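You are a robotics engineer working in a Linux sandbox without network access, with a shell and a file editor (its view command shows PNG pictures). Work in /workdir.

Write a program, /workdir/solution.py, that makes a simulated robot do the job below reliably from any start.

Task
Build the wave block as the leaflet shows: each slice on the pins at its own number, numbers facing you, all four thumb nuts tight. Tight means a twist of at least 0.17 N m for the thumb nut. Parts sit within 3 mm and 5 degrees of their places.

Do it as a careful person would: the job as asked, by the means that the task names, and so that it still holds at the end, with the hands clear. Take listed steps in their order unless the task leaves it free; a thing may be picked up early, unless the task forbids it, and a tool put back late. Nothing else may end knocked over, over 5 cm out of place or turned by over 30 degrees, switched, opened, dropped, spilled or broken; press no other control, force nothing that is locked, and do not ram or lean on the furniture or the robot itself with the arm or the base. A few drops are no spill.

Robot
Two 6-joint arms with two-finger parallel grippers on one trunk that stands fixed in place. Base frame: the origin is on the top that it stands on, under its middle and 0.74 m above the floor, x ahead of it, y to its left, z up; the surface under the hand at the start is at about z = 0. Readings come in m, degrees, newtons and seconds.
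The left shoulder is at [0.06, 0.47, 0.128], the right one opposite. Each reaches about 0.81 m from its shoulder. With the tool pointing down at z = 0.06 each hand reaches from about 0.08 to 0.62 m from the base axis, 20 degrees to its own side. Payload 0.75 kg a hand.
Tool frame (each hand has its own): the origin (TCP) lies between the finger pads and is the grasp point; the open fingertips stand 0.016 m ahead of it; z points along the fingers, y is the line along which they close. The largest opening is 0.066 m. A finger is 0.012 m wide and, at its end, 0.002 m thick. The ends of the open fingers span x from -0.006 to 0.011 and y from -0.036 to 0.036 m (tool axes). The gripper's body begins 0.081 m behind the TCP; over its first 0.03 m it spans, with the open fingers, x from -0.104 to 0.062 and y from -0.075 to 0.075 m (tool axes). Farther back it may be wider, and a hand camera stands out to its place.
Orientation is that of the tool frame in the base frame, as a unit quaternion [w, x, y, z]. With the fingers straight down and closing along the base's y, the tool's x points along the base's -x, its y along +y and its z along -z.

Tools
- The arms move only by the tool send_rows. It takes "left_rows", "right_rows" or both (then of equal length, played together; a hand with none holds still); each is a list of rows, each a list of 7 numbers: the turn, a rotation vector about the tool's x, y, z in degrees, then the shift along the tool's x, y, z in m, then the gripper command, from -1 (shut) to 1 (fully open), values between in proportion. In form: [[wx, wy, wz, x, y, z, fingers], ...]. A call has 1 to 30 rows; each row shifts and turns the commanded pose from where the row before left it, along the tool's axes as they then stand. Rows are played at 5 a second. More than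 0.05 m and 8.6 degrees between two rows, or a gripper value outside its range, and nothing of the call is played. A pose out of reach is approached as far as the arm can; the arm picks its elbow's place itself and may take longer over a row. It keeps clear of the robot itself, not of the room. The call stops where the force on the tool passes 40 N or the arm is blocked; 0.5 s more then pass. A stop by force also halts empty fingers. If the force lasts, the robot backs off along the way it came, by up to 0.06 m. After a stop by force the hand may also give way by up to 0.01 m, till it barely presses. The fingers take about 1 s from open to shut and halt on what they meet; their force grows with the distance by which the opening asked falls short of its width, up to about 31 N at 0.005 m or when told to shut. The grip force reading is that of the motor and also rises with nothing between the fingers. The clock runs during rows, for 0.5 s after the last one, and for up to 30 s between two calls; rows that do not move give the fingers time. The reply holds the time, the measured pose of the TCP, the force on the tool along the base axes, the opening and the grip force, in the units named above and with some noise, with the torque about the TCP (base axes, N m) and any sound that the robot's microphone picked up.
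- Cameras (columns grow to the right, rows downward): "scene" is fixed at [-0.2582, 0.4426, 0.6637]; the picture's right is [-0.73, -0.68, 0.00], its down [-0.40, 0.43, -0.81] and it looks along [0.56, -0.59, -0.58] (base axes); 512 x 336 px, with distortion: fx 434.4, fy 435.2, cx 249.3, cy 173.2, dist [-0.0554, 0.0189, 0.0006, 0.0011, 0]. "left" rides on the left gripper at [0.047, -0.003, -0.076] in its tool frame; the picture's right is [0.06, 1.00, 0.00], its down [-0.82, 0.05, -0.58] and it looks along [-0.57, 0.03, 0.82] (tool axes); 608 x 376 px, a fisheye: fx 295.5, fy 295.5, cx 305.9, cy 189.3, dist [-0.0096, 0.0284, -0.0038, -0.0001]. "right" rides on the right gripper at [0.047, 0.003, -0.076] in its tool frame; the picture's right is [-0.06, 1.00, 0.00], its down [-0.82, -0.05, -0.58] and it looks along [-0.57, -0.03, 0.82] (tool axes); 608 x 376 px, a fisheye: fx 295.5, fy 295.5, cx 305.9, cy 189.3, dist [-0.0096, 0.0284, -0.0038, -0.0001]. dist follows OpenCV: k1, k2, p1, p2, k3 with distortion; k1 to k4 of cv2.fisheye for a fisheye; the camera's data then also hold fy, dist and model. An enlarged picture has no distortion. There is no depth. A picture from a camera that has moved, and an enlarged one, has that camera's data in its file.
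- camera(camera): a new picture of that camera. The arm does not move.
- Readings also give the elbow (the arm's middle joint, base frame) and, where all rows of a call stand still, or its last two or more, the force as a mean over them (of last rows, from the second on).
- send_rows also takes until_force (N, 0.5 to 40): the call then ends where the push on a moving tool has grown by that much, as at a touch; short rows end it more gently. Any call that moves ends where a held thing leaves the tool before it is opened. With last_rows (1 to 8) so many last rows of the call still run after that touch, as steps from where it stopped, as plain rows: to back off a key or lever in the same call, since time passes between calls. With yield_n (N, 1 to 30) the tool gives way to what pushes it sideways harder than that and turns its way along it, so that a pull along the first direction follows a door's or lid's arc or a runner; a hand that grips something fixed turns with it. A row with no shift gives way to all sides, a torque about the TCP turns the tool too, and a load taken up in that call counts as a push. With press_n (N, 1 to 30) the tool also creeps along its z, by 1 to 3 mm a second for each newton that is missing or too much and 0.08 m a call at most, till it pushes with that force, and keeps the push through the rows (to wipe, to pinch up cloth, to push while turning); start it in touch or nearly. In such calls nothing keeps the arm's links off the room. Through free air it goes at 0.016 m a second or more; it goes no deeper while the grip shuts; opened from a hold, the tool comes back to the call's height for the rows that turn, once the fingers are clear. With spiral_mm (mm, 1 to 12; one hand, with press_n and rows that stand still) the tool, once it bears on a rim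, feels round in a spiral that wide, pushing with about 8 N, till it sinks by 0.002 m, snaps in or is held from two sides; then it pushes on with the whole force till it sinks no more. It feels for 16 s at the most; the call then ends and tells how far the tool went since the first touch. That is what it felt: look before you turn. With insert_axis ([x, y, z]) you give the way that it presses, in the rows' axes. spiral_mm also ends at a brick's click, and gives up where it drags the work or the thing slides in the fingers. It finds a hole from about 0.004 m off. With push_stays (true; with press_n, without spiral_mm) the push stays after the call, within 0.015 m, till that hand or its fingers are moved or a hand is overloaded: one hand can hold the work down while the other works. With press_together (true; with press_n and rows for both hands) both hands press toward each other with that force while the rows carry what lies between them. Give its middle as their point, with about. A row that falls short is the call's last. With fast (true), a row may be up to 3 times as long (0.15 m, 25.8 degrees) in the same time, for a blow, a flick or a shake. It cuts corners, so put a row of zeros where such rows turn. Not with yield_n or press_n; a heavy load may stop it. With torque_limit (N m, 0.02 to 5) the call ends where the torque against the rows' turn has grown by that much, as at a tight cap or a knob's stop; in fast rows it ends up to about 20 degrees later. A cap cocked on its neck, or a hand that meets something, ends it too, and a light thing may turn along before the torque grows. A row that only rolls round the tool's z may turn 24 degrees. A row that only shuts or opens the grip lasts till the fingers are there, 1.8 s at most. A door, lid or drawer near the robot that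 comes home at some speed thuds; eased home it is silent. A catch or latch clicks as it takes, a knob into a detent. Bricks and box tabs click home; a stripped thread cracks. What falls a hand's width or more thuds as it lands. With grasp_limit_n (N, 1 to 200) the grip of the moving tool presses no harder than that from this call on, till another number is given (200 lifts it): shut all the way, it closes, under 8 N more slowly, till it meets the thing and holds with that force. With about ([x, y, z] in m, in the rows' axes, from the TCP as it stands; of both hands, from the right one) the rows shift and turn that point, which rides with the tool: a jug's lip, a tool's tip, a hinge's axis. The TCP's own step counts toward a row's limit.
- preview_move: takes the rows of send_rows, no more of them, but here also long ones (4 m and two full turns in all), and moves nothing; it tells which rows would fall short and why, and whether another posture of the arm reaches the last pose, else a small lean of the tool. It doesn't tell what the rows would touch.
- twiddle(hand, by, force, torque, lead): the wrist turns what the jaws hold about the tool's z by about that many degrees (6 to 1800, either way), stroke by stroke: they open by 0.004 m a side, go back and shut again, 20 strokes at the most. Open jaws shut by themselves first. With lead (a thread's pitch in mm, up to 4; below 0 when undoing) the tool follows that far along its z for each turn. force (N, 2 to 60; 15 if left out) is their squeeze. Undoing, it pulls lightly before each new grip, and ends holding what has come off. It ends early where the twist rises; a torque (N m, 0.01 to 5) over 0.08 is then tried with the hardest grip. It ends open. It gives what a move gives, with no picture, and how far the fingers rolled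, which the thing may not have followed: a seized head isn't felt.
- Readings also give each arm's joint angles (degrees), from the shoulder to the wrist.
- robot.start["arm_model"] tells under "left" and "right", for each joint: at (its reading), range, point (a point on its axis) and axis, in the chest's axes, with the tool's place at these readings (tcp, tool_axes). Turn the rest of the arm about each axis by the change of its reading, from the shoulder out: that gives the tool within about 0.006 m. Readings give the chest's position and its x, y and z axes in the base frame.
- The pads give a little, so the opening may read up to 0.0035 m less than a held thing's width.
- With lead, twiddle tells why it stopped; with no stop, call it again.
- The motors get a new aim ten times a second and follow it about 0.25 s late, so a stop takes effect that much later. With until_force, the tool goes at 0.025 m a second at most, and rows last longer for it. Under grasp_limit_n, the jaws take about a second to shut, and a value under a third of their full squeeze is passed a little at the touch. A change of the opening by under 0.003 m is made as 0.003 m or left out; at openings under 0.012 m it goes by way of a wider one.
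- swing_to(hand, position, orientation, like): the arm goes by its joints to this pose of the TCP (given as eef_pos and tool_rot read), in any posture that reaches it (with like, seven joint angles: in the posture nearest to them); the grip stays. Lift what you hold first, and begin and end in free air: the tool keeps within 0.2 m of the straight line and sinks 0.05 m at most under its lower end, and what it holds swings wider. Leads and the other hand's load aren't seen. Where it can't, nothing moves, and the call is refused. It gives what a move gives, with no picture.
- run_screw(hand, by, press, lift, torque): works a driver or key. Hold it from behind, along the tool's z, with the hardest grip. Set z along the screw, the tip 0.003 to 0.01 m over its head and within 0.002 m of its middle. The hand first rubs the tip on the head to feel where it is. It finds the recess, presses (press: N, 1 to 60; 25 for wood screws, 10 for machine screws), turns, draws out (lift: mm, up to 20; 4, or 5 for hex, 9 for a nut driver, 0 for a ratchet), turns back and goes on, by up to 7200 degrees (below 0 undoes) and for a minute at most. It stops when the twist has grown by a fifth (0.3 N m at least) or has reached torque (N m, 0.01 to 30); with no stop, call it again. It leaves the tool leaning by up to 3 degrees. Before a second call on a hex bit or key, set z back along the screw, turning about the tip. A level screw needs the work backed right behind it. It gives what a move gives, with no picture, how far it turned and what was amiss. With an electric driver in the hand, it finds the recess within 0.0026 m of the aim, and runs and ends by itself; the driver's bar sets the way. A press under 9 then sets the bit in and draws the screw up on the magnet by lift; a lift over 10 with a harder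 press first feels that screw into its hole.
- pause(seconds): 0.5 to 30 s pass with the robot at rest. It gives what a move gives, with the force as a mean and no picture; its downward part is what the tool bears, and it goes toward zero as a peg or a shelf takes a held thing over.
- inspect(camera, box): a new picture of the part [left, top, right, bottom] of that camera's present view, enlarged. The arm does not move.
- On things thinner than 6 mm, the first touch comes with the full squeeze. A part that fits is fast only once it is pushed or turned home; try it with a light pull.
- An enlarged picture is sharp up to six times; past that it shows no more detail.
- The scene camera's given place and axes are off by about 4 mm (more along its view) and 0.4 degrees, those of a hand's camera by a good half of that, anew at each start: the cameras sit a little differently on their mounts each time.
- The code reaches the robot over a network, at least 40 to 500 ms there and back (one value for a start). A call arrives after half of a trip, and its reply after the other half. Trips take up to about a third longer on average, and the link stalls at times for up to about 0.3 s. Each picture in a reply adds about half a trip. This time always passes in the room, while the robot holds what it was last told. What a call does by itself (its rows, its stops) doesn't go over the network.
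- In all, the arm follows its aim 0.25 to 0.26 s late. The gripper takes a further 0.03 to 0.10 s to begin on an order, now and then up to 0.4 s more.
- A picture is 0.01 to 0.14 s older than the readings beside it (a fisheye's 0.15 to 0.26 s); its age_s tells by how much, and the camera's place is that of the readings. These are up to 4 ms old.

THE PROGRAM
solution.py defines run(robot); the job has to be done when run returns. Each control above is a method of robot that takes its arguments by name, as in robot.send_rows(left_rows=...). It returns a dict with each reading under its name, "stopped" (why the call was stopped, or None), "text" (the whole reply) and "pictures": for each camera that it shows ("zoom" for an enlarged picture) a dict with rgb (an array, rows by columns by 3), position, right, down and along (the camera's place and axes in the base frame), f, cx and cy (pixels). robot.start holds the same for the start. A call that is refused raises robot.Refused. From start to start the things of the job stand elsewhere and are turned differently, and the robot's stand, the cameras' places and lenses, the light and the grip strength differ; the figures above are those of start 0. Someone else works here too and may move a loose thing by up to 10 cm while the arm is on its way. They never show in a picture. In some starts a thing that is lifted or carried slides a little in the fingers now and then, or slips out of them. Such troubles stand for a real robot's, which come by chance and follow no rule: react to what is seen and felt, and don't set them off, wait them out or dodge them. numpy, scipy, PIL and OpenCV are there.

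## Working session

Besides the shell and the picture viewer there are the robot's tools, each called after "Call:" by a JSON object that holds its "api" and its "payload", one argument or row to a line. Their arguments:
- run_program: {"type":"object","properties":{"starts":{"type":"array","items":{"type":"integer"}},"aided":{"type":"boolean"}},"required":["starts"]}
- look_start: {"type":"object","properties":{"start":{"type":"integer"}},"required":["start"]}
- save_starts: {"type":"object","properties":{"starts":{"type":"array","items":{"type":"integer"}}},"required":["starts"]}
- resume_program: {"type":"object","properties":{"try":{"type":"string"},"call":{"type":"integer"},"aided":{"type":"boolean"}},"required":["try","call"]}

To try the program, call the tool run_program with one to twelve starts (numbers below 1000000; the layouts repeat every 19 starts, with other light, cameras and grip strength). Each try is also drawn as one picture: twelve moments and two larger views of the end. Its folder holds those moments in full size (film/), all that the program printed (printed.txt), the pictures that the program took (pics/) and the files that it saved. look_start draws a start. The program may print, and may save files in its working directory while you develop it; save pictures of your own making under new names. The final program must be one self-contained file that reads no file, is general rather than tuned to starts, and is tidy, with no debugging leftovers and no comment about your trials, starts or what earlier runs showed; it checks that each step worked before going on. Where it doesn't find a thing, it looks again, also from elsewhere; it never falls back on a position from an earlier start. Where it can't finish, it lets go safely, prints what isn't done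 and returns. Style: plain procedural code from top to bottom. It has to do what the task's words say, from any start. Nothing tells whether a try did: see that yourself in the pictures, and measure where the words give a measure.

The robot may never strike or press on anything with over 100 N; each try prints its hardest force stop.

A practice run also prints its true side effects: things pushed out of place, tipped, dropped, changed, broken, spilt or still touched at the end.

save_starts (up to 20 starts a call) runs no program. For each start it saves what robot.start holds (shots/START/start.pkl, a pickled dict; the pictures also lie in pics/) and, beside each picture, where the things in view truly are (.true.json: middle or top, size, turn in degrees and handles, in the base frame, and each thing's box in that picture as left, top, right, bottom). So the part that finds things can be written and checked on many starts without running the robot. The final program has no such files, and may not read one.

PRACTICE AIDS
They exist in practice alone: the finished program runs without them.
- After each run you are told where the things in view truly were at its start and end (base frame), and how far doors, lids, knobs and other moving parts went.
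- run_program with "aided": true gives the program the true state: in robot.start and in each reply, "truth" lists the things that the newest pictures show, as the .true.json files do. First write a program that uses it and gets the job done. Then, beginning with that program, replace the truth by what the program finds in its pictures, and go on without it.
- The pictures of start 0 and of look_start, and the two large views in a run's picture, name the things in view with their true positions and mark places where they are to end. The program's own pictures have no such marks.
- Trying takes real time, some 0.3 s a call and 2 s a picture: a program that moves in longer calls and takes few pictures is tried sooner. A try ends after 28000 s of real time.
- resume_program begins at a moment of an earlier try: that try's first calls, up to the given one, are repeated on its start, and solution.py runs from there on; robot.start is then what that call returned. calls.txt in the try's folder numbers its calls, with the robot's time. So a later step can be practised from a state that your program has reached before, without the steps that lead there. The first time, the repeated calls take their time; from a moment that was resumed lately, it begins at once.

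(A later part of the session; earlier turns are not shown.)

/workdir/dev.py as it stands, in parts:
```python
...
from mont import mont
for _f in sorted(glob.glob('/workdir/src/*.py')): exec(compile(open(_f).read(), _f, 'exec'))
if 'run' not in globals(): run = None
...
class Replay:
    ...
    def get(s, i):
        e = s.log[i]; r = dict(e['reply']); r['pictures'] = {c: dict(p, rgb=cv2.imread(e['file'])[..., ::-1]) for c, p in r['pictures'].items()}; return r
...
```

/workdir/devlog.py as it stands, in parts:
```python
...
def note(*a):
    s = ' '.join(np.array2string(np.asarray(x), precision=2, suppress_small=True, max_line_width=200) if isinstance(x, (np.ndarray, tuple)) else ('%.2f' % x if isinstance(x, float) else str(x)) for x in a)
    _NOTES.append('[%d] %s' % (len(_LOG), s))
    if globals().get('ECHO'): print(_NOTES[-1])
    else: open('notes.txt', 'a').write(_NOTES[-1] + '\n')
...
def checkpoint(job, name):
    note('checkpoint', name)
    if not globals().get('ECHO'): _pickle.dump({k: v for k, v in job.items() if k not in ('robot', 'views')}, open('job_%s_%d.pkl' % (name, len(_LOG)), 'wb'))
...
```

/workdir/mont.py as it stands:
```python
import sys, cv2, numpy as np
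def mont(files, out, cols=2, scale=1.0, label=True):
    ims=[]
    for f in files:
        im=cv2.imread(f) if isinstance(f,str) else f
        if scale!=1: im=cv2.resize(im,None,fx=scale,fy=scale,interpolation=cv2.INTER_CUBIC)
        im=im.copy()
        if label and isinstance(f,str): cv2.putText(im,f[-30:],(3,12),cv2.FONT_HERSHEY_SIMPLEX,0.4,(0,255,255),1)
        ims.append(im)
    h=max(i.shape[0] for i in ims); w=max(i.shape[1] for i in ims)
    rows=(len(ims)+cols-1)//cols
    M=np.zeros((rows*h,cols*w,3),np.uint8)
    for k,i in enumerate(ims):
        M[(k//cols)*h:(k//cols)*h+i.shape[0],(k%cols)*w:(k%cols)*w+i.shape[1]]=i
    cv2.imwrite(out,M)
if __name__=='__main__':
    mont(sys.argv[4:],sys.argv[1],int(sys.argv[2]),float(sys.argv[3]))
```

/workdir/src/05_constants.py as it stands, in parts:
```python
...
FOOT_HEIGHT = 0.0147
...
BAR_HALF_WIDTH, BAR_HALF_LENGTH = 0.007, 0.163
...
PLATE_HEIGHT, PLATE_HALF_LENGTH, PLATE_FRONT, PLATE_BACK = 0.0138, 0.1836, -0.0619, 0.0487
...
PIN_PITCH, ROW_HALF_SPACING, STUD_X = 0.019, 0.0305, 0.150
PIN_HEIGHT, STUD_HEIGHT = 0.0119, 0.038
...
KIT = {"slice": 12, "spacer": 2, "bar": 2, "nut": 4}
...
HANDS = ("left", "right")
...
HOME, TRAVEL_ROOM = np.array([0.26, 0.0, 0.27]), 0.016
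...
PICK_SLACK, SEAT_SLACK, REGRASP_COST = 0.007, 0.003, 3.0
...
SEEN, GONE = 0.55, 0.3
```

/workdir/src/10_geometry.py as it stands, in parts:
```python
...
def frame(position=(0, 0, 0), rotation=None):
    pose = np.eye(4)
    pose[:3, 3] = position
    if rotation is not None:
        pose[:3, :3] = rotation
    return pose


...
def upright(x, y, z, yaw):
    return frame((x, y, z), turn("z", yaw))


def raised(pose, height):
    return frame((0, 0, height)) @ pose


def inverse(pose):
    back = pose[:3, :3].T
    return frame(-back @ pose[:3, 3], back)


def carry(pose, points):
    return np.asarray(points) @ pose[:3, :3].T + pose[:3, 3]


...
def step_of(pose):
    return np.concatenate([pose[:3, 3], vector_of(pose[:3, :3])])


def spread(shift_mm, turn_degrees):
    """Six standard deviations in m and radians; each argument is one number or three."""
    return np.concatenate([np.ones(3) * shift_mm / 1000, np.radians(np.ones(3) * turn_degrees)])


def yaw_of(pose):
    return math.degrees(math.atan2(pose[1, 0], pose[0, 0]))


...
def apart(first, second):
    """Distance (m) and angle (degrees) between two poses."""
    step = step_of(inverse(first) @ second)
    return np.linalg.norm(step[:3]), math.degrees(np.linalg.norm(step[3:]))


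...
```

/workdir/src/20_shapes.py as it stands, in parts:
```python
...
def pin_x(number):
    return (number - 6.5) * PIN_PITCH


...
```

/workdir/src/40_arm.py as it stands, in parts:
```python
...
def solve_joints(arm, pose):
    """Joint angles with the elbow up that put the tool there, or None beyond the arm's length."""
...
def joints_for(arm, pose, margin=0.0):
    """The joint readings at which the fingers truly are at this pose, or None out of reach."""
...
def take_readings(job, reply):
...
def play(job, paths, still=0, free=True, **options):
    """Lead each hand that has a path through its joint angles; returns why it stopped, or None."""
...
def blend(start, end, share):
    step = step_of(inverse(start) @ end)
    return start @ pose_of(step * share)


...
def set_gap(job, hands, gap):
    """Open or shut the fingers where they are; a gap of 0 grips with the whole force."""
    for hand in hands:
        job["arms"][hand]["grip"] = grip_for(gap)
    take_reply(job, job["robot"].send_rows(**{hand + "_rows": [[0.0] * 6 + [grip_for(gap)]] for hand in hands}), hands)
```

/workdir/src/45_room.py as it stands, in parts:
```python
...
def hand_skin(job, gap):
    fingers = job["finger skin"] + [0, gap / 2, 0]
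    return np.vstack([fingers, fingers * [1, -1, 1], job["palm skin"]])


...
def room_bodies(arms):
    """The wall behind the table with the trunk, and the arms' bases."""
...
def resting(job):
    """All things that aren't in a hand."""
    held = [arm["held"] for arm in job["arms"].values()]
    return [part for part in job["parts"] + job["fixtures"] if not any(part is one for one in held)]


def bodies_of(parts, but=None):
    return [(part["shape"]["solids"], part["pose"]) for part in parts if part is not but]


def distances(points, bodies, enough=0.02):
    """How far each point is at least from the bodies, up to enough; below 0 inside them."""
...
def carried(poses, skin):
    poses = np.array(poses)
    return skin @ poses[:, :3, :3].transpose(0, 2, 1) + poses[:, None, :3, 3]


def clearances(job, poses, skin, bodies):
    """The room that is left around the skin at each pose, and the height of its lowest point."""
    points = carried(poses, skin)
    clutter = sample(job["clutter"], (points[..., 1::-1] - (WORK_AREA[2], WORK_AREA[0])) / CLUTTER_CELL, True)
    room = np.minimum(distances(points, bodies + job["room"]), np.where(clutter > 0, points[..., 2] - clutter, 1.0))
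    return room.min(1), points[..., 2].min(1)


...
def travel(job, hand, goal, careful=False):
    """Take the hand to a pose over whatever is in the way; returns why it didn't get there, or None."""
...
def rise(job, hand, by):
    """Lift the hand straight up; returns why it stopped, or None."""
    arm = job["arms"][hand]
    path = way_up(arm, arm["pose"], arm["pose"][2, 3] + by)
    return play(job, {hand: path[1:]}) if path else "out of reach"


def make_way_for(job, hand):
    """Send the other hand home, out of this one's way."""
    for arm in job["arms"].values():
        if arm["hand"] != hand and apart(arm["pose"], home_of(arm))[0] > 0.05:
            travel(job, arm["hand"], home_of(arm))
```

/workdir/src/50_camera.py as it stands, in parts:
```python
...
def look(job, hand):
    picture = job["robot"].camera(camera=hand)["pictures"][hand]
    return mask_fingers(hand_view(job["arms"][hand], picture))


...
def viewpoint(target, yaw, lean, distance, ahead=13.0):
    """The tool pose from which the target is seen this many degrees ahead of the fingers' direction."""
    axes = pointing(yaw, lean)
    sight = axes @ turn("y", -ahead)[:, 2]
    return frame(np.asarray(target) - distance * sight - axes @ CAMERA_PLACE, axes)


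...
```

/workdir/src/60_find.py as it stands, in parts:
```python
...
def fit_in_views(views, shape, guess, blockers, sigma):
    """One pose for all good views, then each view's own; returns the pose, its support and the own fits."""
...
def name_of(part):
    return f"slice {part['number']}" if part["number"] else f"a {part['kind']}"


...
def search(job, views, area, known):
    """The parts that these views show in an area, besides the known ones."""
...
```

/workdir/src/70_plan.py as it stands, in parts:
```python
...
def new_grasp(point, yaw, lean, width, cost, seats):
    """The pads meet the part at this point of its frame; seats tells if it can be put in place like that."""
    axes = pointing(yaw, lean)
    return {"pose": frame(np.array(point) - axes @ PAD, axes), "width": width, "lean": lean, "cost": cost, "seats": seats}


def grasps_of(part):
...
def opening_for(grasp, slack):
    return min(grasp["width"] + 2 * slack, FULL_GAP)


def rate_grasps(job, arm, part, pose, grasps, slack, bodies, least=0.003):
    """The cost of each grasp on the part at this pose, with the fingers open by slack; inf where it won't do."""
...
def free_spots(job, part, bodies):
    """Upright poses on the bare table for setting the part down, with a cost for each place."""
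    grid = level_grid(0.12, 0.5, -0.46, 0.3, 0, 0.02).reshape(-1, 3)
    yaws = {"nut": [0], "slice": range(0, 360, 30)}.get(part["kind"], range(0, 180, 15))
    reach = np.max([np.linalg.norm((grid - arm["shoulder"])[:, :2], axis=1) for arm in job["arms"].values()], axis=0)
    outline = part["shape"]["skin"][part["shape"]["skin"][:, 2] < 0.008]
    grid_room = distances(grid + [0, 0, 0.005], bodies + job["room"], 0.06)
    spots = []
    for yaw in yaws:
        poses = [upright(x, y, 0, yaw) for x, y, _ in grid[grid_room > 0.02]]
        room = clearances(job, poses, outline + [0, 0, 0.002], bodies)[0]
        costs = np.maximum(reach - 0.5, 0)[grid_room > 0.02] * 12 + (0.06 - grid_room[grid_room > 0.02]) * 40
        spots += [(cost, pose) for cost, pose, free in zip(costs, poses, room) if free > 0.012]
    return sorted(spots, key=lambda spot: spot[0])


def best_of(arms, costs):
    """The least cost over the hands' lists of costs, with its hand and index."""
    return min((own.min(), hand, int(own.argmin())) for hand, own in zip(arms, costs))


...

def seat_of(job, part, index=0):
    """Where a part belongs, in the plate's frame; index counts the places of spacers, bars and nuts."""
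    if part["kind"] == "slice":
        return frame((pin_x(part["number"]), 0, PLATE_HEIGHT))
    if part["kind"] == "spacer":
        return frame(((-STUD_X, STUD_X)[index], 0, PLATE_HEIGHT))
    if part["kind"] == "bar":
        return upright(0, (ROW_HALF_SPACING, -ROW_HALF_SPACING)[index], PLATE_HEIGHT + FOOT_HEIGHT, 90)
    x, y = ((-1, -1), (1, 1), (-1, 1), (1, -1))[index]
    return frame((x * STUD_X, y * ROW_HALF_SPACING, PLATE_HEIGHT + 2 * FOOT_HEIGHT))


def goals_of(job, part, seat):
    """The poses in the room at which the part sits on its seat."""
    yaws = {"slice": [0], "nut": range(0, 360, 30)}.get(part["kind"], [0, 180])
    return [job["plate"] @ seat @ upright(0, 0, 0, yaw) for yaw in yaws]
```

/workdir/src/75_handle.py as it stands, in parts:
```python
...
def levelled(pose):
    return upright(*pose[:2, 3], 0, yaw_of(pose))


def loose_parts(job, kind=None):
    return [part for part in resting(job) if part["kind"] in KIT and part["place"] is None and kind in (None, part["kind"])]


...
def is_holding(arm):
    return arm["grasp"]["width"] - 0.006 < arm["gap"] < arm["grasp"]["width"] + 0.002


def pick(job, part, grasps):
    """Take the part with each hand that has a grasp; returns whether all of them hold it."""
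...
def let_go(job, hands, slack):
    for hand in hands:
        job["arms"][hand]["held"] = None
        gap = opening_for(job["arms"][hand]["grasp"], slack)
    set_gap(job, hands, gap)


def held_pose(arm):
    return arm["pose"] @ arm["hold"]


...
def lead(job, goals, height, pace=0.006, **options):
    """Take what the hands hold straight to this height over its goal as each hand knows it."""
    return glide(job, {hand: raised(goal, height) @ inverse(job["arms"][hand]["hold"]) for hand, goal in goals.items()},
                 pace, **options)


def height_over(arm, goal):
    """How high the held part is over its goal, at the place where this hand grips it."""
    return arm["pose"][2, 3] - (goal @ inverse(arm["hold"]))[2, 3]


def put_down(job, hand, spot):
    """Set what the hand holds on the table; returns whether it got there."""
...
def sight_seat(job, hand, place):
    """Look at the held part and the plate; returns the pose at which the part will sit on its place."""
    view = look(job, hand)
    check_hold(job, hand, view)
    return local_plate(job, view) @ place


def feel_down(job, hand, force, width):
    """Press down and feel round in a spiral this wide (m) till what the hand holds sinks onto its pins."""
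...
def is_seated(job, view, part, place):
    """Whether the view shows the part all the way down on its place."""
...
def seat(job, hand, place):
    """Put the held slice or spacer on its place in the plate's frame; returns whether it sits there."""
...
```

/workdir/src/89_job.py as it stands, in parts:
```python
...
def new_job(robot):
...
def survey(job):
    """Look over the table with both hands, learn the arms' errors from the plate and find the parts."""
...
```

```bash
cd /workdir; python3 - <<'EOF'
def sub(f,a,b,n=1):
    s=open('/workdir/src/'+f).read(); assert a in s,(f,a); open('/workdir/src/'+f,'w').write(s.replace(a,b,n))
s=open('src/70_plan.py').read()
a=s.index('def best_of'); b=s.index('def seat_of')
s=s[:a]+'''def poses_between(start, end, pace):
    shift, angle = apart(start, end)
    count = int(max(shift / pace, angle / 3.0)) + 1
    return [blend(start, end, (index + 1) / count) for index in range(count)]


def beside_seat(job, goal):
    """The pose of a bar over its studs, a little off the slices."""
    outward = np.sign(carry(inverse(job["plate"]), goal[:3, 3])[1]) * job["plate"][:3, 1]
    return frame(0.006 * outward) @ raised(goal, STUD_HEIGHT - FOOT_HEIGHT + 0.014)


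def bar_way(job, part, start, end, bodies):
    """A bar's poses up, across and down to the end, just high enough to clear everything; or None."""
    for height in np.arange(end[2, 3], 0.25, 0.01):
        first, last = raised(start, height - start[2, 3]), raised(end, height - end[2, 3])
        across = poses_between(first, last, 0.02)
        if clearances(job, [first] + across, part["shape"]["skin"], bodies)[0].min() > TRAVEL_ROOM:
            return poses_between(start, first, 0.015) + [first] + across + [last] * 2 + poses_between(last, end, 0.012)
    return None


def left_end_first(pose):
    return pose if pose[1, 1] > 0 else pose @ upright(0, 0, 0, 180)


def rate_pair(job, part, pose, goal, bodies):
    """The cost of taking a bar from this pose to its goal by both ends, and each hand's grasp for it."""
    pose, total, chosen, way = left_end_first(pose), 0.0, {}, None
    for hand, side in zip(HANDS, (1, -1)):
        arm = job["arms"][hand]
        grasps = [new_grasp((0, side * (STUD_X + 0.002), 0.0105), 180 + side * 90, lean, 2 * BAR_HALF_WIDTH,
                            abs(lean + 5) / 25, True) for lean in (12, 0, -12, -25, -40)]
        costs = rate_grasps(job, arm, part, pose, grasps, PICK_SLACK, bodies)
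        if costs.min() < np.inf:
            costs += rate_grasps(job, arm, part, goal, grasps, SEAT_SLACK, bodies, 0.0025)
            way = way or bar_way(job, part, pose, beside_seat(job, goal), bodies)
        for index in np.nonzero(costs < np.inf)[0]:
            tools = [step @ grasps[index]["pose"] for step in way or ()]
            if (not way or any(joints_for(arm, tool, 2.0) is None for tool in tools)
                    or clearances(job, tools, hand_skin(job, 2 * BAR_HALF_WIDTH), bodies)[0].min() < 0.003):
                costs[index] = np.inf
        total, chosen[hand] = total + costs.min(), grasps[costs.argmin()]
        if total == np.inf:
            break
    return total, chosen


def plan_move(job, part, goals):
    """How to get the part to one of its goals: the hands' grasps, and the goal or a spot on the way; or None."""
    arms, grasps, bodies = job["arms"], grasps_of(part), bodies_of(resting(job), part)
    picks = {hand: rate_grasps(job, arm, part, part["pose"], grasps, PICK_SLACK, bodies) for hand, arm in arms.items()}
    seats = {hand: np.full((len(goals), len(grasps)), np.inf) for hand in arms}
    seating, plans = [index for index, grasp in enumerate(grasps) if grasp["seats"]], []
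    for hand, arm in arms.items():
        for row, goal in zip(seats[hand], goals):
            row[seating] = rate_grasps(job, arm, part, goal, [grasps[index] for index in seating], SEAT_SLACK, bodies, 0.0025)
        total = picks[hand] + seats[hand]
        row, index = np.unravel_index(total.argmin(), total.shape)
        plans.append((total[row, index], {"grasps": {hand: grasps[index]}, "goal": goals[row], "last": True}))
    seats = {hand: costs.min(0) for hand, costs in seats.items()}
    if part["kind"] == "nut":
        seats = {hand: np.where([grasp["seats"] for grasp in grasps], costs.min(), np.inf) for hand, costs in seats.items()}
    least = min(costs.min() for costs in seats.values())
    if part["kind"] == "bar":
        part["pose"], least = left_end_first(part["pose"]), 2.0
        cost, pair = rate_pair(job, part, part["pose"], goals[0], bodies)
        plans.append((cost, {"grasps": pair, "goal": goals[0], "last": True}))
    if min(costs.min() for costs in picks.values()) + least + REGRASP_COST < min(plan[0] for plan in plans):
        plans += plans_by_table(job, part, goals[0], grasps, bodies, picks, seats)
    cost, plan = min(plans, key=lambda plan: plan[0])
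    note('plan', name_of(part), part['pose'][:2,3], 'last' if plan['last'] else plan['goal'][:2,3], 'cost', float(cost), [(h, g['lean'], round(g['width']*1000)) for h,g in plan['grasps'].items()])
    return plan if cost < np.inf else None


def cheapest_grasp(job, part, spot, grasps, bodies, costs):
    """The best of the grasps that have a finite cost for a hand so far, when used at the spot too."""
    best = np.inf, None
    for hand, own in costs.items():
        chosen = [index for index in np.argsort(own)[:14] if own[index] < np.inf]
        if chosen:
            total = own[chosen] + rate_grasps(job, job["arms"][hand], part, spot, [grasps[index] for index in chosen],
                                              PICK_SLACK, bodies, 0.005)
            if total.min() < best[0]:
                best = total.min(), {hand: grasps[chosen[total.argmin()]]}
    return best


def plans_by_table(job, part, goal, grasps, bodies, picks, seats):
    """Ways that set the part down first: where it can be taken for seating, or at least taken anew."""
    plans, complete = [], 0
    for spot_cost, spot in free_spots(job, part, bodies)[:500]:
        if complete >= 25:
            break
        if apart(spot, part["pose"])[0] < 0.015 and apart(spot, part["pose"])[1] < 20:
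            continue
        if part["kind"] == "bar":
            second = rate_pair(job, part, spot, goal, bodies)[0]
        else:
            second = cheapest_grasp(job, part, spot, grasps, bodies, seats)[0]
        if second == np.inf and len(plans) >= 25:
            continue
        first, chosen = cheapest_grasp(job, part, spot, grasps, bodies, picks)
        if first < np.inf:
            complete += second < np.inf
            plans.append((REGRASP_COST + spot_cost + first + min(second, 50.0),
                          {"grasps": chosen, "goal": spot, "last": False}))
    return plans


'''+s[b:]
s=s.replace('''    yaws = {"slice": [0], "nut": range(0, 360, 30)}.get(part["kind"], [0, 180])''','''    yaws = {"spacer": [0, 180], "nut": range(0, 360, 30)}.get(part["kind"], [0])''')
s=s.replace('''    yaws = {"nut": [0], "slice": range(0, 360, 30)}.get(part["kind"], range(0, 180, 15))''','''    yaws = {"nut": [0], "bar": [0, -20, 20], "spacer": range(0, 180, 15), "slice": range(0, 360, 30)}[part["kind"]]''')
s=s.replace('''def seat_of(job, part, index=0):
    """Where a part belongs, in the plate's frame; index counts the places of spacers, bars and nuts."""
    if part["kind"] == "slice":
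        return frame((pin_x(part["number"]), 0, PLATE_HEIGHT))
    if part["kind"] == "spacer":
        return frame(((-STUD_X, STUD_X)[index], 0, PLATE_HEIGHT))
    if part["kind"] == "bar":
''','''def seat_of(kind, index):
    """Where a part belongs, in the plate's frame; index counts the places of its kind."""
    if kind == "slice":
        return frame((pin_x(index + 1), 0, PLATE_HEIGHT))
    if kind == "spacer":
        return frame(((-STUD_X, STUD_X)[index], 0, PLATE_HEIGHT))
    if kind == "bar":
''')
open('src/70_plan.py','w').write(s)
EOF
cat > src/80_bars.py <<'EOF'


def seat_bar(job, place):
    """Put the bar that both hands hold on its studs; returns whether it sits there."""
    arms, entry = job["arms"], STUD_HEIGHT - FOOT_HEIGHT
    part = arms["left"]["held"]
    start = blend(held_pose(arms["left"]), held_pose(arms["right"]), 0.5)
    way = bar_way(job, part, start, beside_seat(job, job["plate"] @ place), bodies_of(resting(job)))
    paths = {hand: [joints_for(arm, pose @ inverse(start) @ arm["pose"], -3.0) for pose in way or ()]
             for hand, arm in arms.items()}
    if not way or any(joints is None for path in paths.values() for joints in path) or play(job, paths, still=1):
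        return False
    checkpoint(job, 'bar')
    for _ in range(4):
        goals = {hand: sight_seat(job, hand, place) for hand in HANDS}
        for height in (0.008, 0.003):
            if lead(job, goals, entry + height, still=1):
                return False
            note('  off', *[(arms[h]['pose']-goals[h]@inverse(arms[h]['hold']))[:3,3]*1000 for h in HANDS], *[arms[h]['force'] for h in HANDS])
        if lead(job, goals, entry - 0.006, 0.003, free=False):
            return False
        note('  enter', *[(arms[h]['pose']-goals[h]@inverse(arms[h]['hold']))[:3,3]*1000 for h in HANDS], *[arms[h]['force'] for h in HANDS])
        for hand in HANDS:
            if height_over(arms[hand], goals[hand]) > entry - 0.0025:
                feel_down(job, hand, 6, 0.003)
        if all(height_over(arms[hand], goals[hand]) < entry - 0.0025 for hand in HANDS):
            lead(job, goals, -0.003, 0.005, free=False)
        note('  down', *[(arms[h]['pose']-goals[h]@inverse(arms[h]['hold']))[:3,3]*1000 for h in HANDS], *[arms[h]['force'] for h in HANDS])
        if not all(is_holding(arm) for arm in arms.values()):
            return False
        if all(height_over(arms[hand], goals[hand]) < 0.005 for hand in HANDS):
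            break
        if lead(job, goals, entry + 0.012, still=1):
            return False
    else:
        return False
    let_go(job, HANDS, SEAT_SLACK)
    for hand in HANDS:
        rise(job, hand, 0.06)
    part["doubtful"] = not all([is_seated(job, look(job, hand), part, place) for hand in HANDS])
    part["pose"], part["place"] = job["plate"] @ place, place
    return True
EOF
cat > src/85_recover.py <<'EOF'


# ---------------------------------------------------------------- looking again

def look_around(job, point):
    """Views of a place on the table from several sides, by the nearer hand."""
    arm = min(job["arms"].values(), key=lambda arm: np.linalg.norm(arm["shoulder"][:2] - point[:2]))
    ahead = math.degrees(math.atan2(*(point[:2] - arm["shoulder"][:2])[::-1]))
    arm["grip"], views = 1.0, []
    make_way_for(job, arm["hand"])
    for yaw, leans in ((-80, (5, 15, -10)), (0, (25, 15)), (0, (-15, -25, 0)), (80, (5, 15, -10))):
        for lean in leans:
            goal = viewpoint((*point[:2], 0), ahead + yaw, lean, 0.29)
            if joints_for(arm, goal) is not None and not travel(job, arm["hand"], goal):
                views.append(look(job, arm["hand"]))
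                break
    return views


def search_again(job, point):
    """Look at the table around a point: check the parts that were there, and find the ones that are missing."""
    views = look_around(job, point)
    for part in loose_parts(job):
        if np.linalg.norm(part["pose"][:2, 3] - point[:2]) < 0.15:
            others = [other for other in job["parts"] if other is not part and not other["doubtful"]]
            blockers = bodies_of(others + job["fixtures"])
            pose, support, fits = fit_in_views(views, part["shape"], levelled(part["pose"]), blockers,
                                               spread((3, 3, 0.8), (0.2, 0.2, 3)))
            note('  again', name_of(part), support, len(fits), (pose[:3,3]-part['pose'][:3,3])*1000)
            if support > 0.6:
                part["pose"], part["doubtful"] = pose, False
            elif part["doubtful"] or len(fits) > 1 and support < GONE:
                job["parts"] = [other for other in job["parts"] if other is not part]
    found = search(job, views, (point[0] - 0.3, point[0] + 0.3, point[1] - 0.3, point[1] + 0.3), job["parts"])
    note('search_again', point[:2], len(views), [(name_of(p), p['pose'][:2,3].round(3).tolist(), round(p['support'],2)) for p in found])
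    job["parts"] += found
    checkpoint(job, 'again')
EOF
cat > x5.py <<'EOF'
def choose_part(job, kind, index):
    parts = loose_parts(job, kind)
    if kind == "slice":
        return next((part for part in parts if part["number"] == index + 1), None)
    seats = [(job["plate"] @ seat_of(kind, later))[:2, 3] for later in range(index, KIT[kind])][:len(parts)]
    if not parts: return None
    costs = [[np.sum((part["pose"][:2, 3] - seat) ** 2) for part in parts] for seat in seats]
    return parts[linear_sum_assignment(costs)[1][0]]

def bring(job, kind, index):
    for k in range(8):
        part=choose_part(job,kind,index)
        if part is None: note('MISSING',kind,index); return None
        plan=plan_move(job,part,goals_of(job,part,seat_of(kind,index)))
        if plan is None: note('NO PLAN'); return None
        if pick(job,part,plan['grasps']):
            hand=list(plan['grasps'])[0]; place=inverse(job['plate'])@plan['goal']
            if not plan['last']: ok=put_down(job,hand,plan['goal'])
            elif kind=='nut': return plan
            elif kind=='bar': ok=seat_bar(job,place)
            else: ok=seat(job,hand,place)
            if ok and plan['last']: checkpoint(job,'%s%d'%(kind,index)); return plan
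            if ok: continue
            note('FAILED while holding',[(a['gap'],a['pose'][:3,3]) for a in job['arms'].values()])
            set_gap(job,plan['grasps'],0)
            if any(is_holding(job['arms'][h]) for h in plan['grasps']): 
                for h in plan['grasps']: look(job,h)
                return None
            for h in plan['grasps']: look(job,h); job['arms'][h]['held']=None
            part['doubtful']=True; job['robot'].camera(camera='scene')
        if part['doubtful']: search_again(job,part['pose'][:3,3])
def nut_test(job,index):
    plan=bring(job,'nut',index)
    if not plan: return
    hand=list(plan['grasps'])[0]; arm=job['arms'][hand]; part=arm['held']
    place=inverse(job['plate'])@plan['goal']; entry=STUD_HEIGHT-2*FOOT_HEIGHT
    travel(job, hand, raised(plan['goal'],entry+0.012) @ inverse(arm["hold"]), careful=True)
    goal=sight_seat(job,hand,place)
    for height in (0.007, 0.003):
        lead(job, {hand: goal}, entry + height, still=1)
        note('  off', step_of(inverse(goal) @ part['pose'])/spread(1,1))
    look(job,hand)
    checkpoint(job,'nut')
    lead(job, {hand: goal}, entry - 0.004, 0.003, free=False)
    note('  enter', step_of(inverse(goal) @ part['pose'])/spread(1,1), arm['force'])
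    look(job,hand)
    checkpoint(job,'nutdown')
    for k in range(4):
        r=job['robot'].twiddle(hand=hand,by=1800,lead=1.0,torque=0.25); take_readings(job,r); note(r['t'],r['stopped'],r['text'][r['text'].find('right_elbow'):])
        note('  tw', step_of(inverse(goal) @ part['pose'])/spread(1,1), arm['force']); look(job,hand)
def run(robot):
    job = new_job(robot)
    full = robot.start['pictures']['scene']['position'][0] in FULL
    survey(job)
    for index in range(12) if full else ():
        if not bring(job,'slice',index): return
    for kind in ('spacer','bar'):
        for index in range(2):
            if not bring(job,kind,index): return
    nut_test(job,0)
EOF
cat > t15.py <<'EOF'
exec(open('dev.py').read()); exec(open('x5.py').read())
def load(s):
    job=pickle.load(open(f'runs/006_start{s}/job.pkl','rb')); job['room']=room_bodies(job['arms'])
    for p in job['parts']: p['doubtful']=False
    return job
if __name__=='__main__':
  for s in map(int,sys.argv[1:]):
    job=load(s); print('== start',s)
    for k in KIT:
      for i in range(KIT[k]):
        p=choose_part(job,k,i)
        if p is None: continue
        goals=goals_of(job,p,seat_of(k,i)); t=time.time()
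        for it in range(4 if k!='slice' else 0):
            pl=plan_move(job,p,goals)
            if pl is None: print('NO PLAN',p['pose'][:2,3]); break
            if pl['last']: break
            p['pose']=pl['goal']
        p['pose']=goals[0]; p['place']=seat_of(k,i)
        if time.time()-t>3: print('    time',round(time.time()-t,1))
EOF
python3 t15.py 0 5 13 > o1.txt & python3 t15.py 1 8 17 >o2.txt; wait; cat o1.txt o2.txt | cut -c5-130
```

```text
tart 0
plan a spacer [ 0.4  -0.06] [0.12 0.1 ] cost 14.40 [('right', 0, 22)]
plan a spacer [0.12 0.1 ] last cost 7.09 [('left', 25, 22)]
plan a spacer [ 0.41 -0.32] last cost 7.23 [('right', 25, 22)]
plan a bar [ 0.36 -0.15] last cost 5.89 [('left', 0, 14), ('right', 0, 14)]
plan a bar [ 0.31 -0.18] [0.34 0.  ] cost 10.39 [('right', 0, 14)]
plan a bar [0.34 0.  ] last cost 5.22 [('left', 0, 14), ('right', 0, 14)]
time 5.4
plan a nut [0.09 0.01] [0.12 0.1 ] cost 9.25 [('left', 40, 24)]
plan a nut [0.12 0.1 ] last cost 0.69 [('left', 0, 24)]
plan a nut [ 0.18 -0.46] [ 0.32 -0.04] cost 9.37 [('right', 25, 24)]
plan a nut [ 0.32 -0.04] last cost 0.72 [('right', 0, 24)]
plan a nut [0.2  0.14] last cost 0.74 [('left', 0, 24)]
plan a nut [ 0.13 -0.34] last cost 1.70 [('right', 0, 24)]
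tart 5
plan a spacer [ 0.35 -0.06] last cost 11.45 [('right', -25, 22)]
plan a spacer [ 0.47 -0.15] [0.12 0.08] cost 12.39 [('right', 0, 22)]
plan a spacer [0.12 0.08] last cost 7.18 [('right', 25, 22)]
plan a bar [ 0.42 -0.15] last cost 6.33 [('left', -12, 14), ('right', 0, 14)]
plan a bar [ 0.18 -0.26] [0.4 0. ] cost 13.17 [('right', -25, 14)]
plan a bar [0.4 0. ] last cost 5.28 [('left', 0, 14), ('right', 0, 14)]
time 3.3
plan a nut [0.15 0.  ] last cost 0.79 [('right', 0, 24)]
plan a nut [ 0.24 -0.4 ] last cost 0.95 [('right', 0, 24)]
plan a nut [0.18 0.18] last cost 0.72 [('left', 0, 24)]
plan a nut [ 0.23 -0.48] [0.16 0.  ] cost 6.71 [('right', 25, 24)]
plan a nut [0.16 0.  ] last cost 0.74 [('right', 0, 24)]
tart 13
plan a spacer [ 0.42 -0.09] last cost 2.98 [('right', 0, 22)]
plan a spacer [ 0.45 -0.28] last cost 7.26 [('right', 25, 22)]
plan a bar [0.51 0.08] [0.42 0.06] cost 12.70 [('left', 12, 14)]
plan a bar [0.42 0.06] last cost 5.34 [('left', 0, 14), ('right', 0, 14)]
time 5.5
plan a bar [ 0.37 -0.16] last cost 6.26 [('left', -12, 14), ('right', 0, 14)]
plan a nut [ 0.14 -0.05] last cost 0.72 [('left', 0, 24)]
plan a nut [ 0.21 -0.42] last cost 1.33 [('right', 0, 24)]
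plan a nut [0.15 0.14] last cost 0.71 [('left', 0, 24)]
plan a nut [ 0.2  -0.31] last cost 2.41 [('right', 0, 24)]
tart 1
plan a spacer [0.47 0.02] last cost 8.29 [('right', -25, 22)]
plan a spacer [ 0.48 -0.21] last cost 7.08 [('right', 25, 22)]
plan a bar [ 0.4  -0.13] last cost 6.33 [('left', -12, 14), ('right', 0, 14)]
plan a bar [ 0.35 -0.1 ] last cost inf [('left', 0, 14)]
LAN [ 0.35 -0.1 ]
plan a nut [0.1  0.03] [0.14 0.04] cost 7.39 [('left', 25, 24)]
plan a nut [0.14 0.04] last cost 0.72 [('right', 0, 24)]
plan a nut [ 0.18 -0.46] last cost inf [('left', 0, 24)]
LAN [ 0.18 -0.46]
plan a nut [0.19 0.15] last cost 0.68 [('left', 0, 24)]
plan a nut [ 0.06 -0.33] last cost 1.33 [('right', 0, 24)]
tart 8
plan a spacer [ 0.42 -0.11] last cost 8.61 [('left', 25, 22)]
plan a spacer [ 0.37 -0.34] last cost 6.81 [('right', 25, 22)]
plan a bar [ 0.38 -0.12] last cost 5.37 [('left', 0, 14), ('right', 0, 14)]
plan a bar [ 0.14 -0.15] [ 0.38 -0.02] cost 9.68 [('right', 0, 14)]
plan a bar [ 0.38 -0.02] last cost 5.30 [('left', 0, 14), ('right', 0, 14)]
time 8.0
plan a nut [0.18 0.13] last cost 0.72 [('left', 0, 24)]
plan a nut [ 0.18 -0.47] last cost inf [('left', 0, 24)]
LAN [ 0.18 -0.47]
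plan a nut [0.18 0.05] last cost 0.77 [('left', 0, 24)]
plan a nut [ 0.17 -0.4 ] [ 0.14 -0.04] cost 6.85 [('right', 25, 24)]
plan a nut [ 0.14 -0.04] last cost 1.21 [('right', 0, 24)]
tart 17
plan a spacer [ 0.47 -0.05] [0.12 0.02] cost 12.54 [('right', 0, 22)]
plan a spacer [0.12 0.02] last cost 7.65 [('left', 25, 22)]
plan a spacer [ 0.49 -0.26] last cost 6.99 [('right', 25, 22)]
plan a bar [ 0.42 -0.15] last cost 6.51 [('left', -12, 14), ('right', 0, 14)]
time 5.1
plan a bar [ 0.35 -0.18] last cost 7.76 [('left', -12, 14), ('right', 0, 14)]
time 5.4
plan a nut [0.2  0.06] last cost 0.74 [('left', 0, 24)]
plan a nut [ 0.16 -0.32] last cost 1.03 [('right', 0, 24)]
plan a nut [0.23 0.13] last cost 0.73 [('left', 0, 24)]
plan a nut [ 0.05 -0.27] last cost 0.81 [('right', 0, 24)]
```

```bash
cd /workdir; cat > t25.py <<'EOF'
exec(open('t15.py').read().split("if __name__")[0])
def why(job,hand,part,pose,grasps,slack):
    arm=job['arms'][hand]; bodies=bodies_of(resting(job),part); out=[]
    for g in grasps:
        tool=pose@g['pose']; q=solve_joints(arm,tool); skin=hand_skin(job,opening_for(g,slack)); P=carried([tool],skin)
        out.append((round(yaw_of(tool)),g['lean'],'J ok' if joints_for(arm,tool,3.0) is not None else 'J NO', None if q is None else q.round().tolist(),'up',joints_for(arm,raised(tool,.045)) is not None,'parts %.1f room %.1f all %.1f low %.1f'%(distances(P,bodies).min()*1000,distances(P,job['room']).min()*1000,*[v[0]*1000 for v in clearances(job,[tool],skin,bodies)])))
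    for o in out: print(*o)
job=load(1)
for k in ('slice','spacer'):
    for i in range(KIT[k]): p=choose_part(job,k,i); p['pose']=job['plate']@seat_of(k,i); p['place']=seat_of(k,i)
p=choose_part(job,'bar',0); p['pose']=job['plate']@seat_of('bar',0); p['place']=seat_of('bar',0)
p=choose_part(job,'bar',1); pose=left_end_first(p['pose']); print(pose[:3,3],yaw_of(pose),job['plate'][:3,3],yaw_of(job['plate']))
for hand,side in zip(HANDS,(1,-1)):
    G=[new_grasp((0, side * (STUD_X + 0.002), 0.0105), 180 + side * 90, lean, 2 * BAR_HALF_WIDTH,0,True) for lean in (12, 0, -12, -25, -40)]
    why(job,hand,p,pose,G,PICK_SLACK); why(job,hand,p,job['plate']@seat_of('bar',1),G,SEAT_SLACK)
n=min(loose_parts(job,'nut'),key=lambda p:p['pose'][1,3]); print(n['pose'][:3,3],job['arms']['right']['shoulder'])
why(job,'right',n,n['pose'],[g for g in grasps_of(n) if abs(g['lean']) in(25,40) and joints_for(job['arms']['right'],n['pose']@g['pose'],-8) is not None],PICK_SLACK)
EOF
python3 t25.py
```

```text
[ 0.35 -0.1  -0.  ] 3.1981662463426126 [ 0.28 -0.14  0.  ] -90.00095084823465
93 12 J ok [-59.0, 45.0, 60.0, 6.0, 85.0, 27.0] up True parts 0.8 room 20.0 all 0.8 low 2.5
93 0 J ok [-56.0, 37.0, 75.0, 0.0, 68.0, 30.0] up True parts 2.7 room 20.0 all 2.7 low 3.5
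93 -12 J ok [-54.0, 30.0, 88.0, -8.0, 52.0, 38.0] up True parts 3.2 room 20.0 all 3.2 low 2.4
93 -25 J ok [-50.0, 26.0, 99.0, -24.0, 37.0, 53.0] up True parts 3.4 room 20.0 all 3.4 low 1.5
93 -40 J ok [-46.0, 24.0, 110.0, -62.0, 28.0, 92.0] up True parts 2.9 room 20.0 all 2.9 low 1.0
90 12 J ok [-70.0, 43.0, 59.0, 4.0, 89.0, 20.0] up True parts 3.5 room 20.0 all 3.5 low 32.0
90 0 J ok [-68.0, 34.0, 75.0, 0.0, 72.0, 22.0] up True parts 4.5 room 20.0 all 4.5 low 33.0
90 -12 J ok [-66.0, 26.0, 88.0, -6.0, 55.0, 27.0] up True parts 3.4 room 20.0 all 3.4 low 31.9
90 -25 J ok [-64.0, 21.0, 101.0, -18.0, 37.0, 39.0] up True parts 2.5 room 20.0 all 2.5 low 31.0
90 -40 J ok [-61.0, 17.0, 113.0, -54.0, 23.0, 76.0] up True parts 2.0 room 20.0 all 2.0 low 30.5
-87 12 J ok [42.0, 19.0, 107.0, -11.0, 62.0, -45.0] up True parts -4.2 room 20.0 all -4.2 low 2.2
-87 0 J ok [37.0, 14.0, 113.0, 0.0, 52.0, -56.0] up True parts -5.6 room 20.0 all -5.6 low 3.2
-87 -12 J ok [31.0, 11.0, 119.0, 15.0, 45.0, -73.0] up True parts -8.7 room 20.0 all -8.7 low 2.1
-87 -25 J ok [24.0, 11.0, 124.0, 36.0, 42.0, -96.0] up True parts 6.6 room 20.0 all 6.6 low 1.3
-87 -40 J ok [16.0, 13.0, 128.0, 59.0, 47.0, -123.0] up True parts 4.7 room 20.0 all 4.7 low 0.8
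-90 12 J ok [50.0, -2.0, 129.0, -9.0, 62.0, -35.0] up True parts -4.7 room 20.0 all -4.7 low 32.0
-90 0 J ok [44.0, -8.0, 135.0, 0.0, 53.0, -46.0] up True parts 4.5 room 20.0 all 4.5 low 33.0
-90 -12 J ok [36.0, -12.0, 141.0, 14.0, 45.0, -63.0] up True parts 3.4 room 20.0 all 3.4 low 31.9
-90 -25 J ok [25.0, -15.0, 147.0, 35.0, 42.0, -90.0] up True parts 2.5 room 20.0 all 2.5 low 31.0
-90 -40 J ok [12.0, -12.0, 152.0, 58.0, 47.0, -122.0] up True parts 2.0 room 20.0 all 2.0 low 30.5
[ 0.18 -0.46 -0.  ] [ 0.06 -0.47  0.13]
180 25 J ok [2.0, -7.0, 147.0, 1.0, 65.0, 1.0] up True parts 20.0 room 12.5 all -102.1 low 3.2
180 40 J ok [2.0, 6.0, 139.0, 1.0, 74.0, 1.0] up True parts 20.0 room 12.0 all -118.8 low 2.8
-150 -25 J NO [-37.0, -51.0, 173.0, 30.0, 51.0, -85.0] up True parts 20.0 room -36.6 all -100.4 low 3.0
-150 25 J ok [15.0, -8.0, 148.0, -7.0, 64.0, -11.0] up True parts 20.0 room 2.8 all 2.8 low 3.2
-150 40 J ok [17.0, 6.0, 141.0, -8.0, 73.0, -7.0] up True parts 20.0 room 2.5 all 2.5 low 2.8
-120 -25 J NO [-41.0, -32.0, 167.0, 31.0, 55.0, -120.0] up True parts 20.0 room -42.2 all -100.4 low 3.0
-120 25 J ok [27.0, -11.0, 152.0, -15.0, 62.0, -23.0] up True parts 20.0 room -3.6 all -3.6 low 3.2
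-120 -40 J NO [-63.0, -17.0, 166.0, 38.0, 62.0, -150.0] up True parts 20.0 room -41.5 all -137.6 low 2.5
-120 40 J ok [33.0, 2.0, 146.0, -18.0, 70.0, -15.0] up True parts 5.8 room -3.1 all -3.1 low 2.8
-90 -25 J ok [-33.0, -21.0, 160.0, 25.0, 58.0, -139.0] up True parts 20.0 room -20.3 all -112.8 low 3.0
-90 25 J ok [39.0, -18.0, 158.0, -23.0, 58.0, -36.0] up True parts 20.0 room -18.7 all -18.7 low 3.2
-90 -40 J ok [-46.0, -7.0, 156.0, 30.0, 65.0, -157.0] up True parts 20.0 room -16.8 all -137.6 low 2.5
-90 40 J ok [50.0, -4.0, 154.0, -27.0, 65.0, -21.0] up True parts 6.5 room -6.7 all -6.7 low 2.8
-60 -25 J ok [-22.0, -14.0, 154.0, 17.0, 62.0, -153.0] up True parts 20.0 room -3.7 all -112.8 low 3.0
-60 25 J NO [49.0, -28.0, 165.0, -29.0, 55.0, -52.0] up True parts 20.0 room -34.7 all -34.7 low 3.2
-60 -40 J ok [-30.0, -0.0, 148.0, 20.0, 70.0, -163.0] up True parts 20.0 room -3.2 all -137.6 low 2.5
-60 40 J ok [67.0, -13.0, 164.0, -36.0, 61.0, -26.0] up True parts 20.0 room -35.1 all -35.1 low 2.8
-30 -25 J ok [-10.0, -10.0, 150.0, 9.0, 64.0, -166.0] up True parts 20.0 room -4.9 all -100.4 low 3.0
-30 25 J NO [51.0, -45.0, 172.0, -31.0, 54.0, -80.0] up True parts 20.0 room -32.3 all -32.3 low 3.2
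-30 -40 J NO [-14.0, 4.0, 142.0, 11.0, 73.0, -171.0] up True parts 20.0 room 2.8 all -129.9 low 2.5
-30 40 J NO [88.0, -29.0, 175.0, -40.0, 62.0, -34.0] up False parts 20.0 room -51.5 all -51.5 low 2.8
0 -25 J NO [2.0, -8.0, 148.0, 1.0, 65.0, -179.0] up False parts 20.0 room 0.8 all -100.4 low 3.0
0 -40 J NO [2.0, 5.0, 140.0, 1.0, 75.0, -179.0] up False parts 20.0 room 12.4 all -116.3 low 2.5
30 -25 J NO [14.0, -9.0, 149.0, -7.0, 65.0, 169.0] up True parts 20.0 room -5.0 all -5.0 low 3.0
30 25 J NO [-42.0, -51.0, 173.0, 30.0, 53.0, 91.0] up True parts 20.0 room -41.2 all -102.1 low 3.2
30 -40 J NO [17.0, 4.0, 141.0, -8.0, 74.0, 173.0] up False parts 20.0 room 2.8 all 2.8 low 2.5
60 -25 J ok [26.0, -13.0, 153.0, -15.0, 62.0, 156.0] up True parts 20.0 room -3.7 all -3.7 low 3.0
60 25 J NO [-43.0, -31.0, 167.0, 30.0, 55.0, 57.0] up True parts 20.0 room -41.5 all -116.8 low 3.2
60 -40 J ok [33.0, 1.0, 146.0, -18.0, 71.0, 165.0] up True parts 20.0 room -3.2 all -3.2 low 2.5
60 40 J NO [-65.0, -15.0, 166.0, 37.0, 61.0, 28.0] up True parts 20.0 room -40.7 all -154.7 low 2.8
90 -25 J ok [37.0, -19.0, 158.0, -23.0, 59.0, 143.0] up True parts 20.0 room -20.3 all -20.3 low 3.0
90 25 J ok [-35.0, -20.0, 159.0, 24.0, 58.0, 39.0] up True parts 20.0 room -20.3 all -116.8 low 3.2
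90 -40 J ok [49.0, -5.0, 154.0, -27.0, 66.0, 158.0] up True parts 20.0 room -6.8 all -6.8 low 2.5
90 40 J ok [-47.0, -5.0, 156.0, 29.0, 64.0, 22.0] up True parts 20.0 room -14.6 all -154.7 low 2.8
120 -25 J NO [46.0, -29.0, 165.0, -30.0, 56.0, 125.0] up True parts 20.0 room -34.9 all -34.9 low 3.0
120 25 J ok [-23.0, -12.0, 153.0, 17.0, 61.0, 26.0] up True parts 20.0 room -3.6 all -116.8 low 3.2
120 -40 J NO [65.0, -14.0, 164.0, -36.0, 62.0, 152.0] up True parts 20.0 room -34.7 all -34.7 low 2.5
120 40 J ok [-30.0, 1.0, 147.0, 20.0, 69.0, 16.0] up True parts 20.0 room -3.1 all -154.7 low 2.8
150 -25 J NO [47.0, -46.0, 172.0, -31.0, 52.0, 96.0] up True parts 20.0 room -30.1 all -30.1 low 3.0
150 25 J ok [-11.0, -8.0, 149.0, 9.0, 64.0, 13.0] up True parts 20.0 room 2.8 all -116.8 low 3.2
150 40 J ok [-14.0, 5.0, 142.0, 11.0, 73.0, 9.0] up True parts 20.0 room 2.4 all -154.7 low 2.8
```

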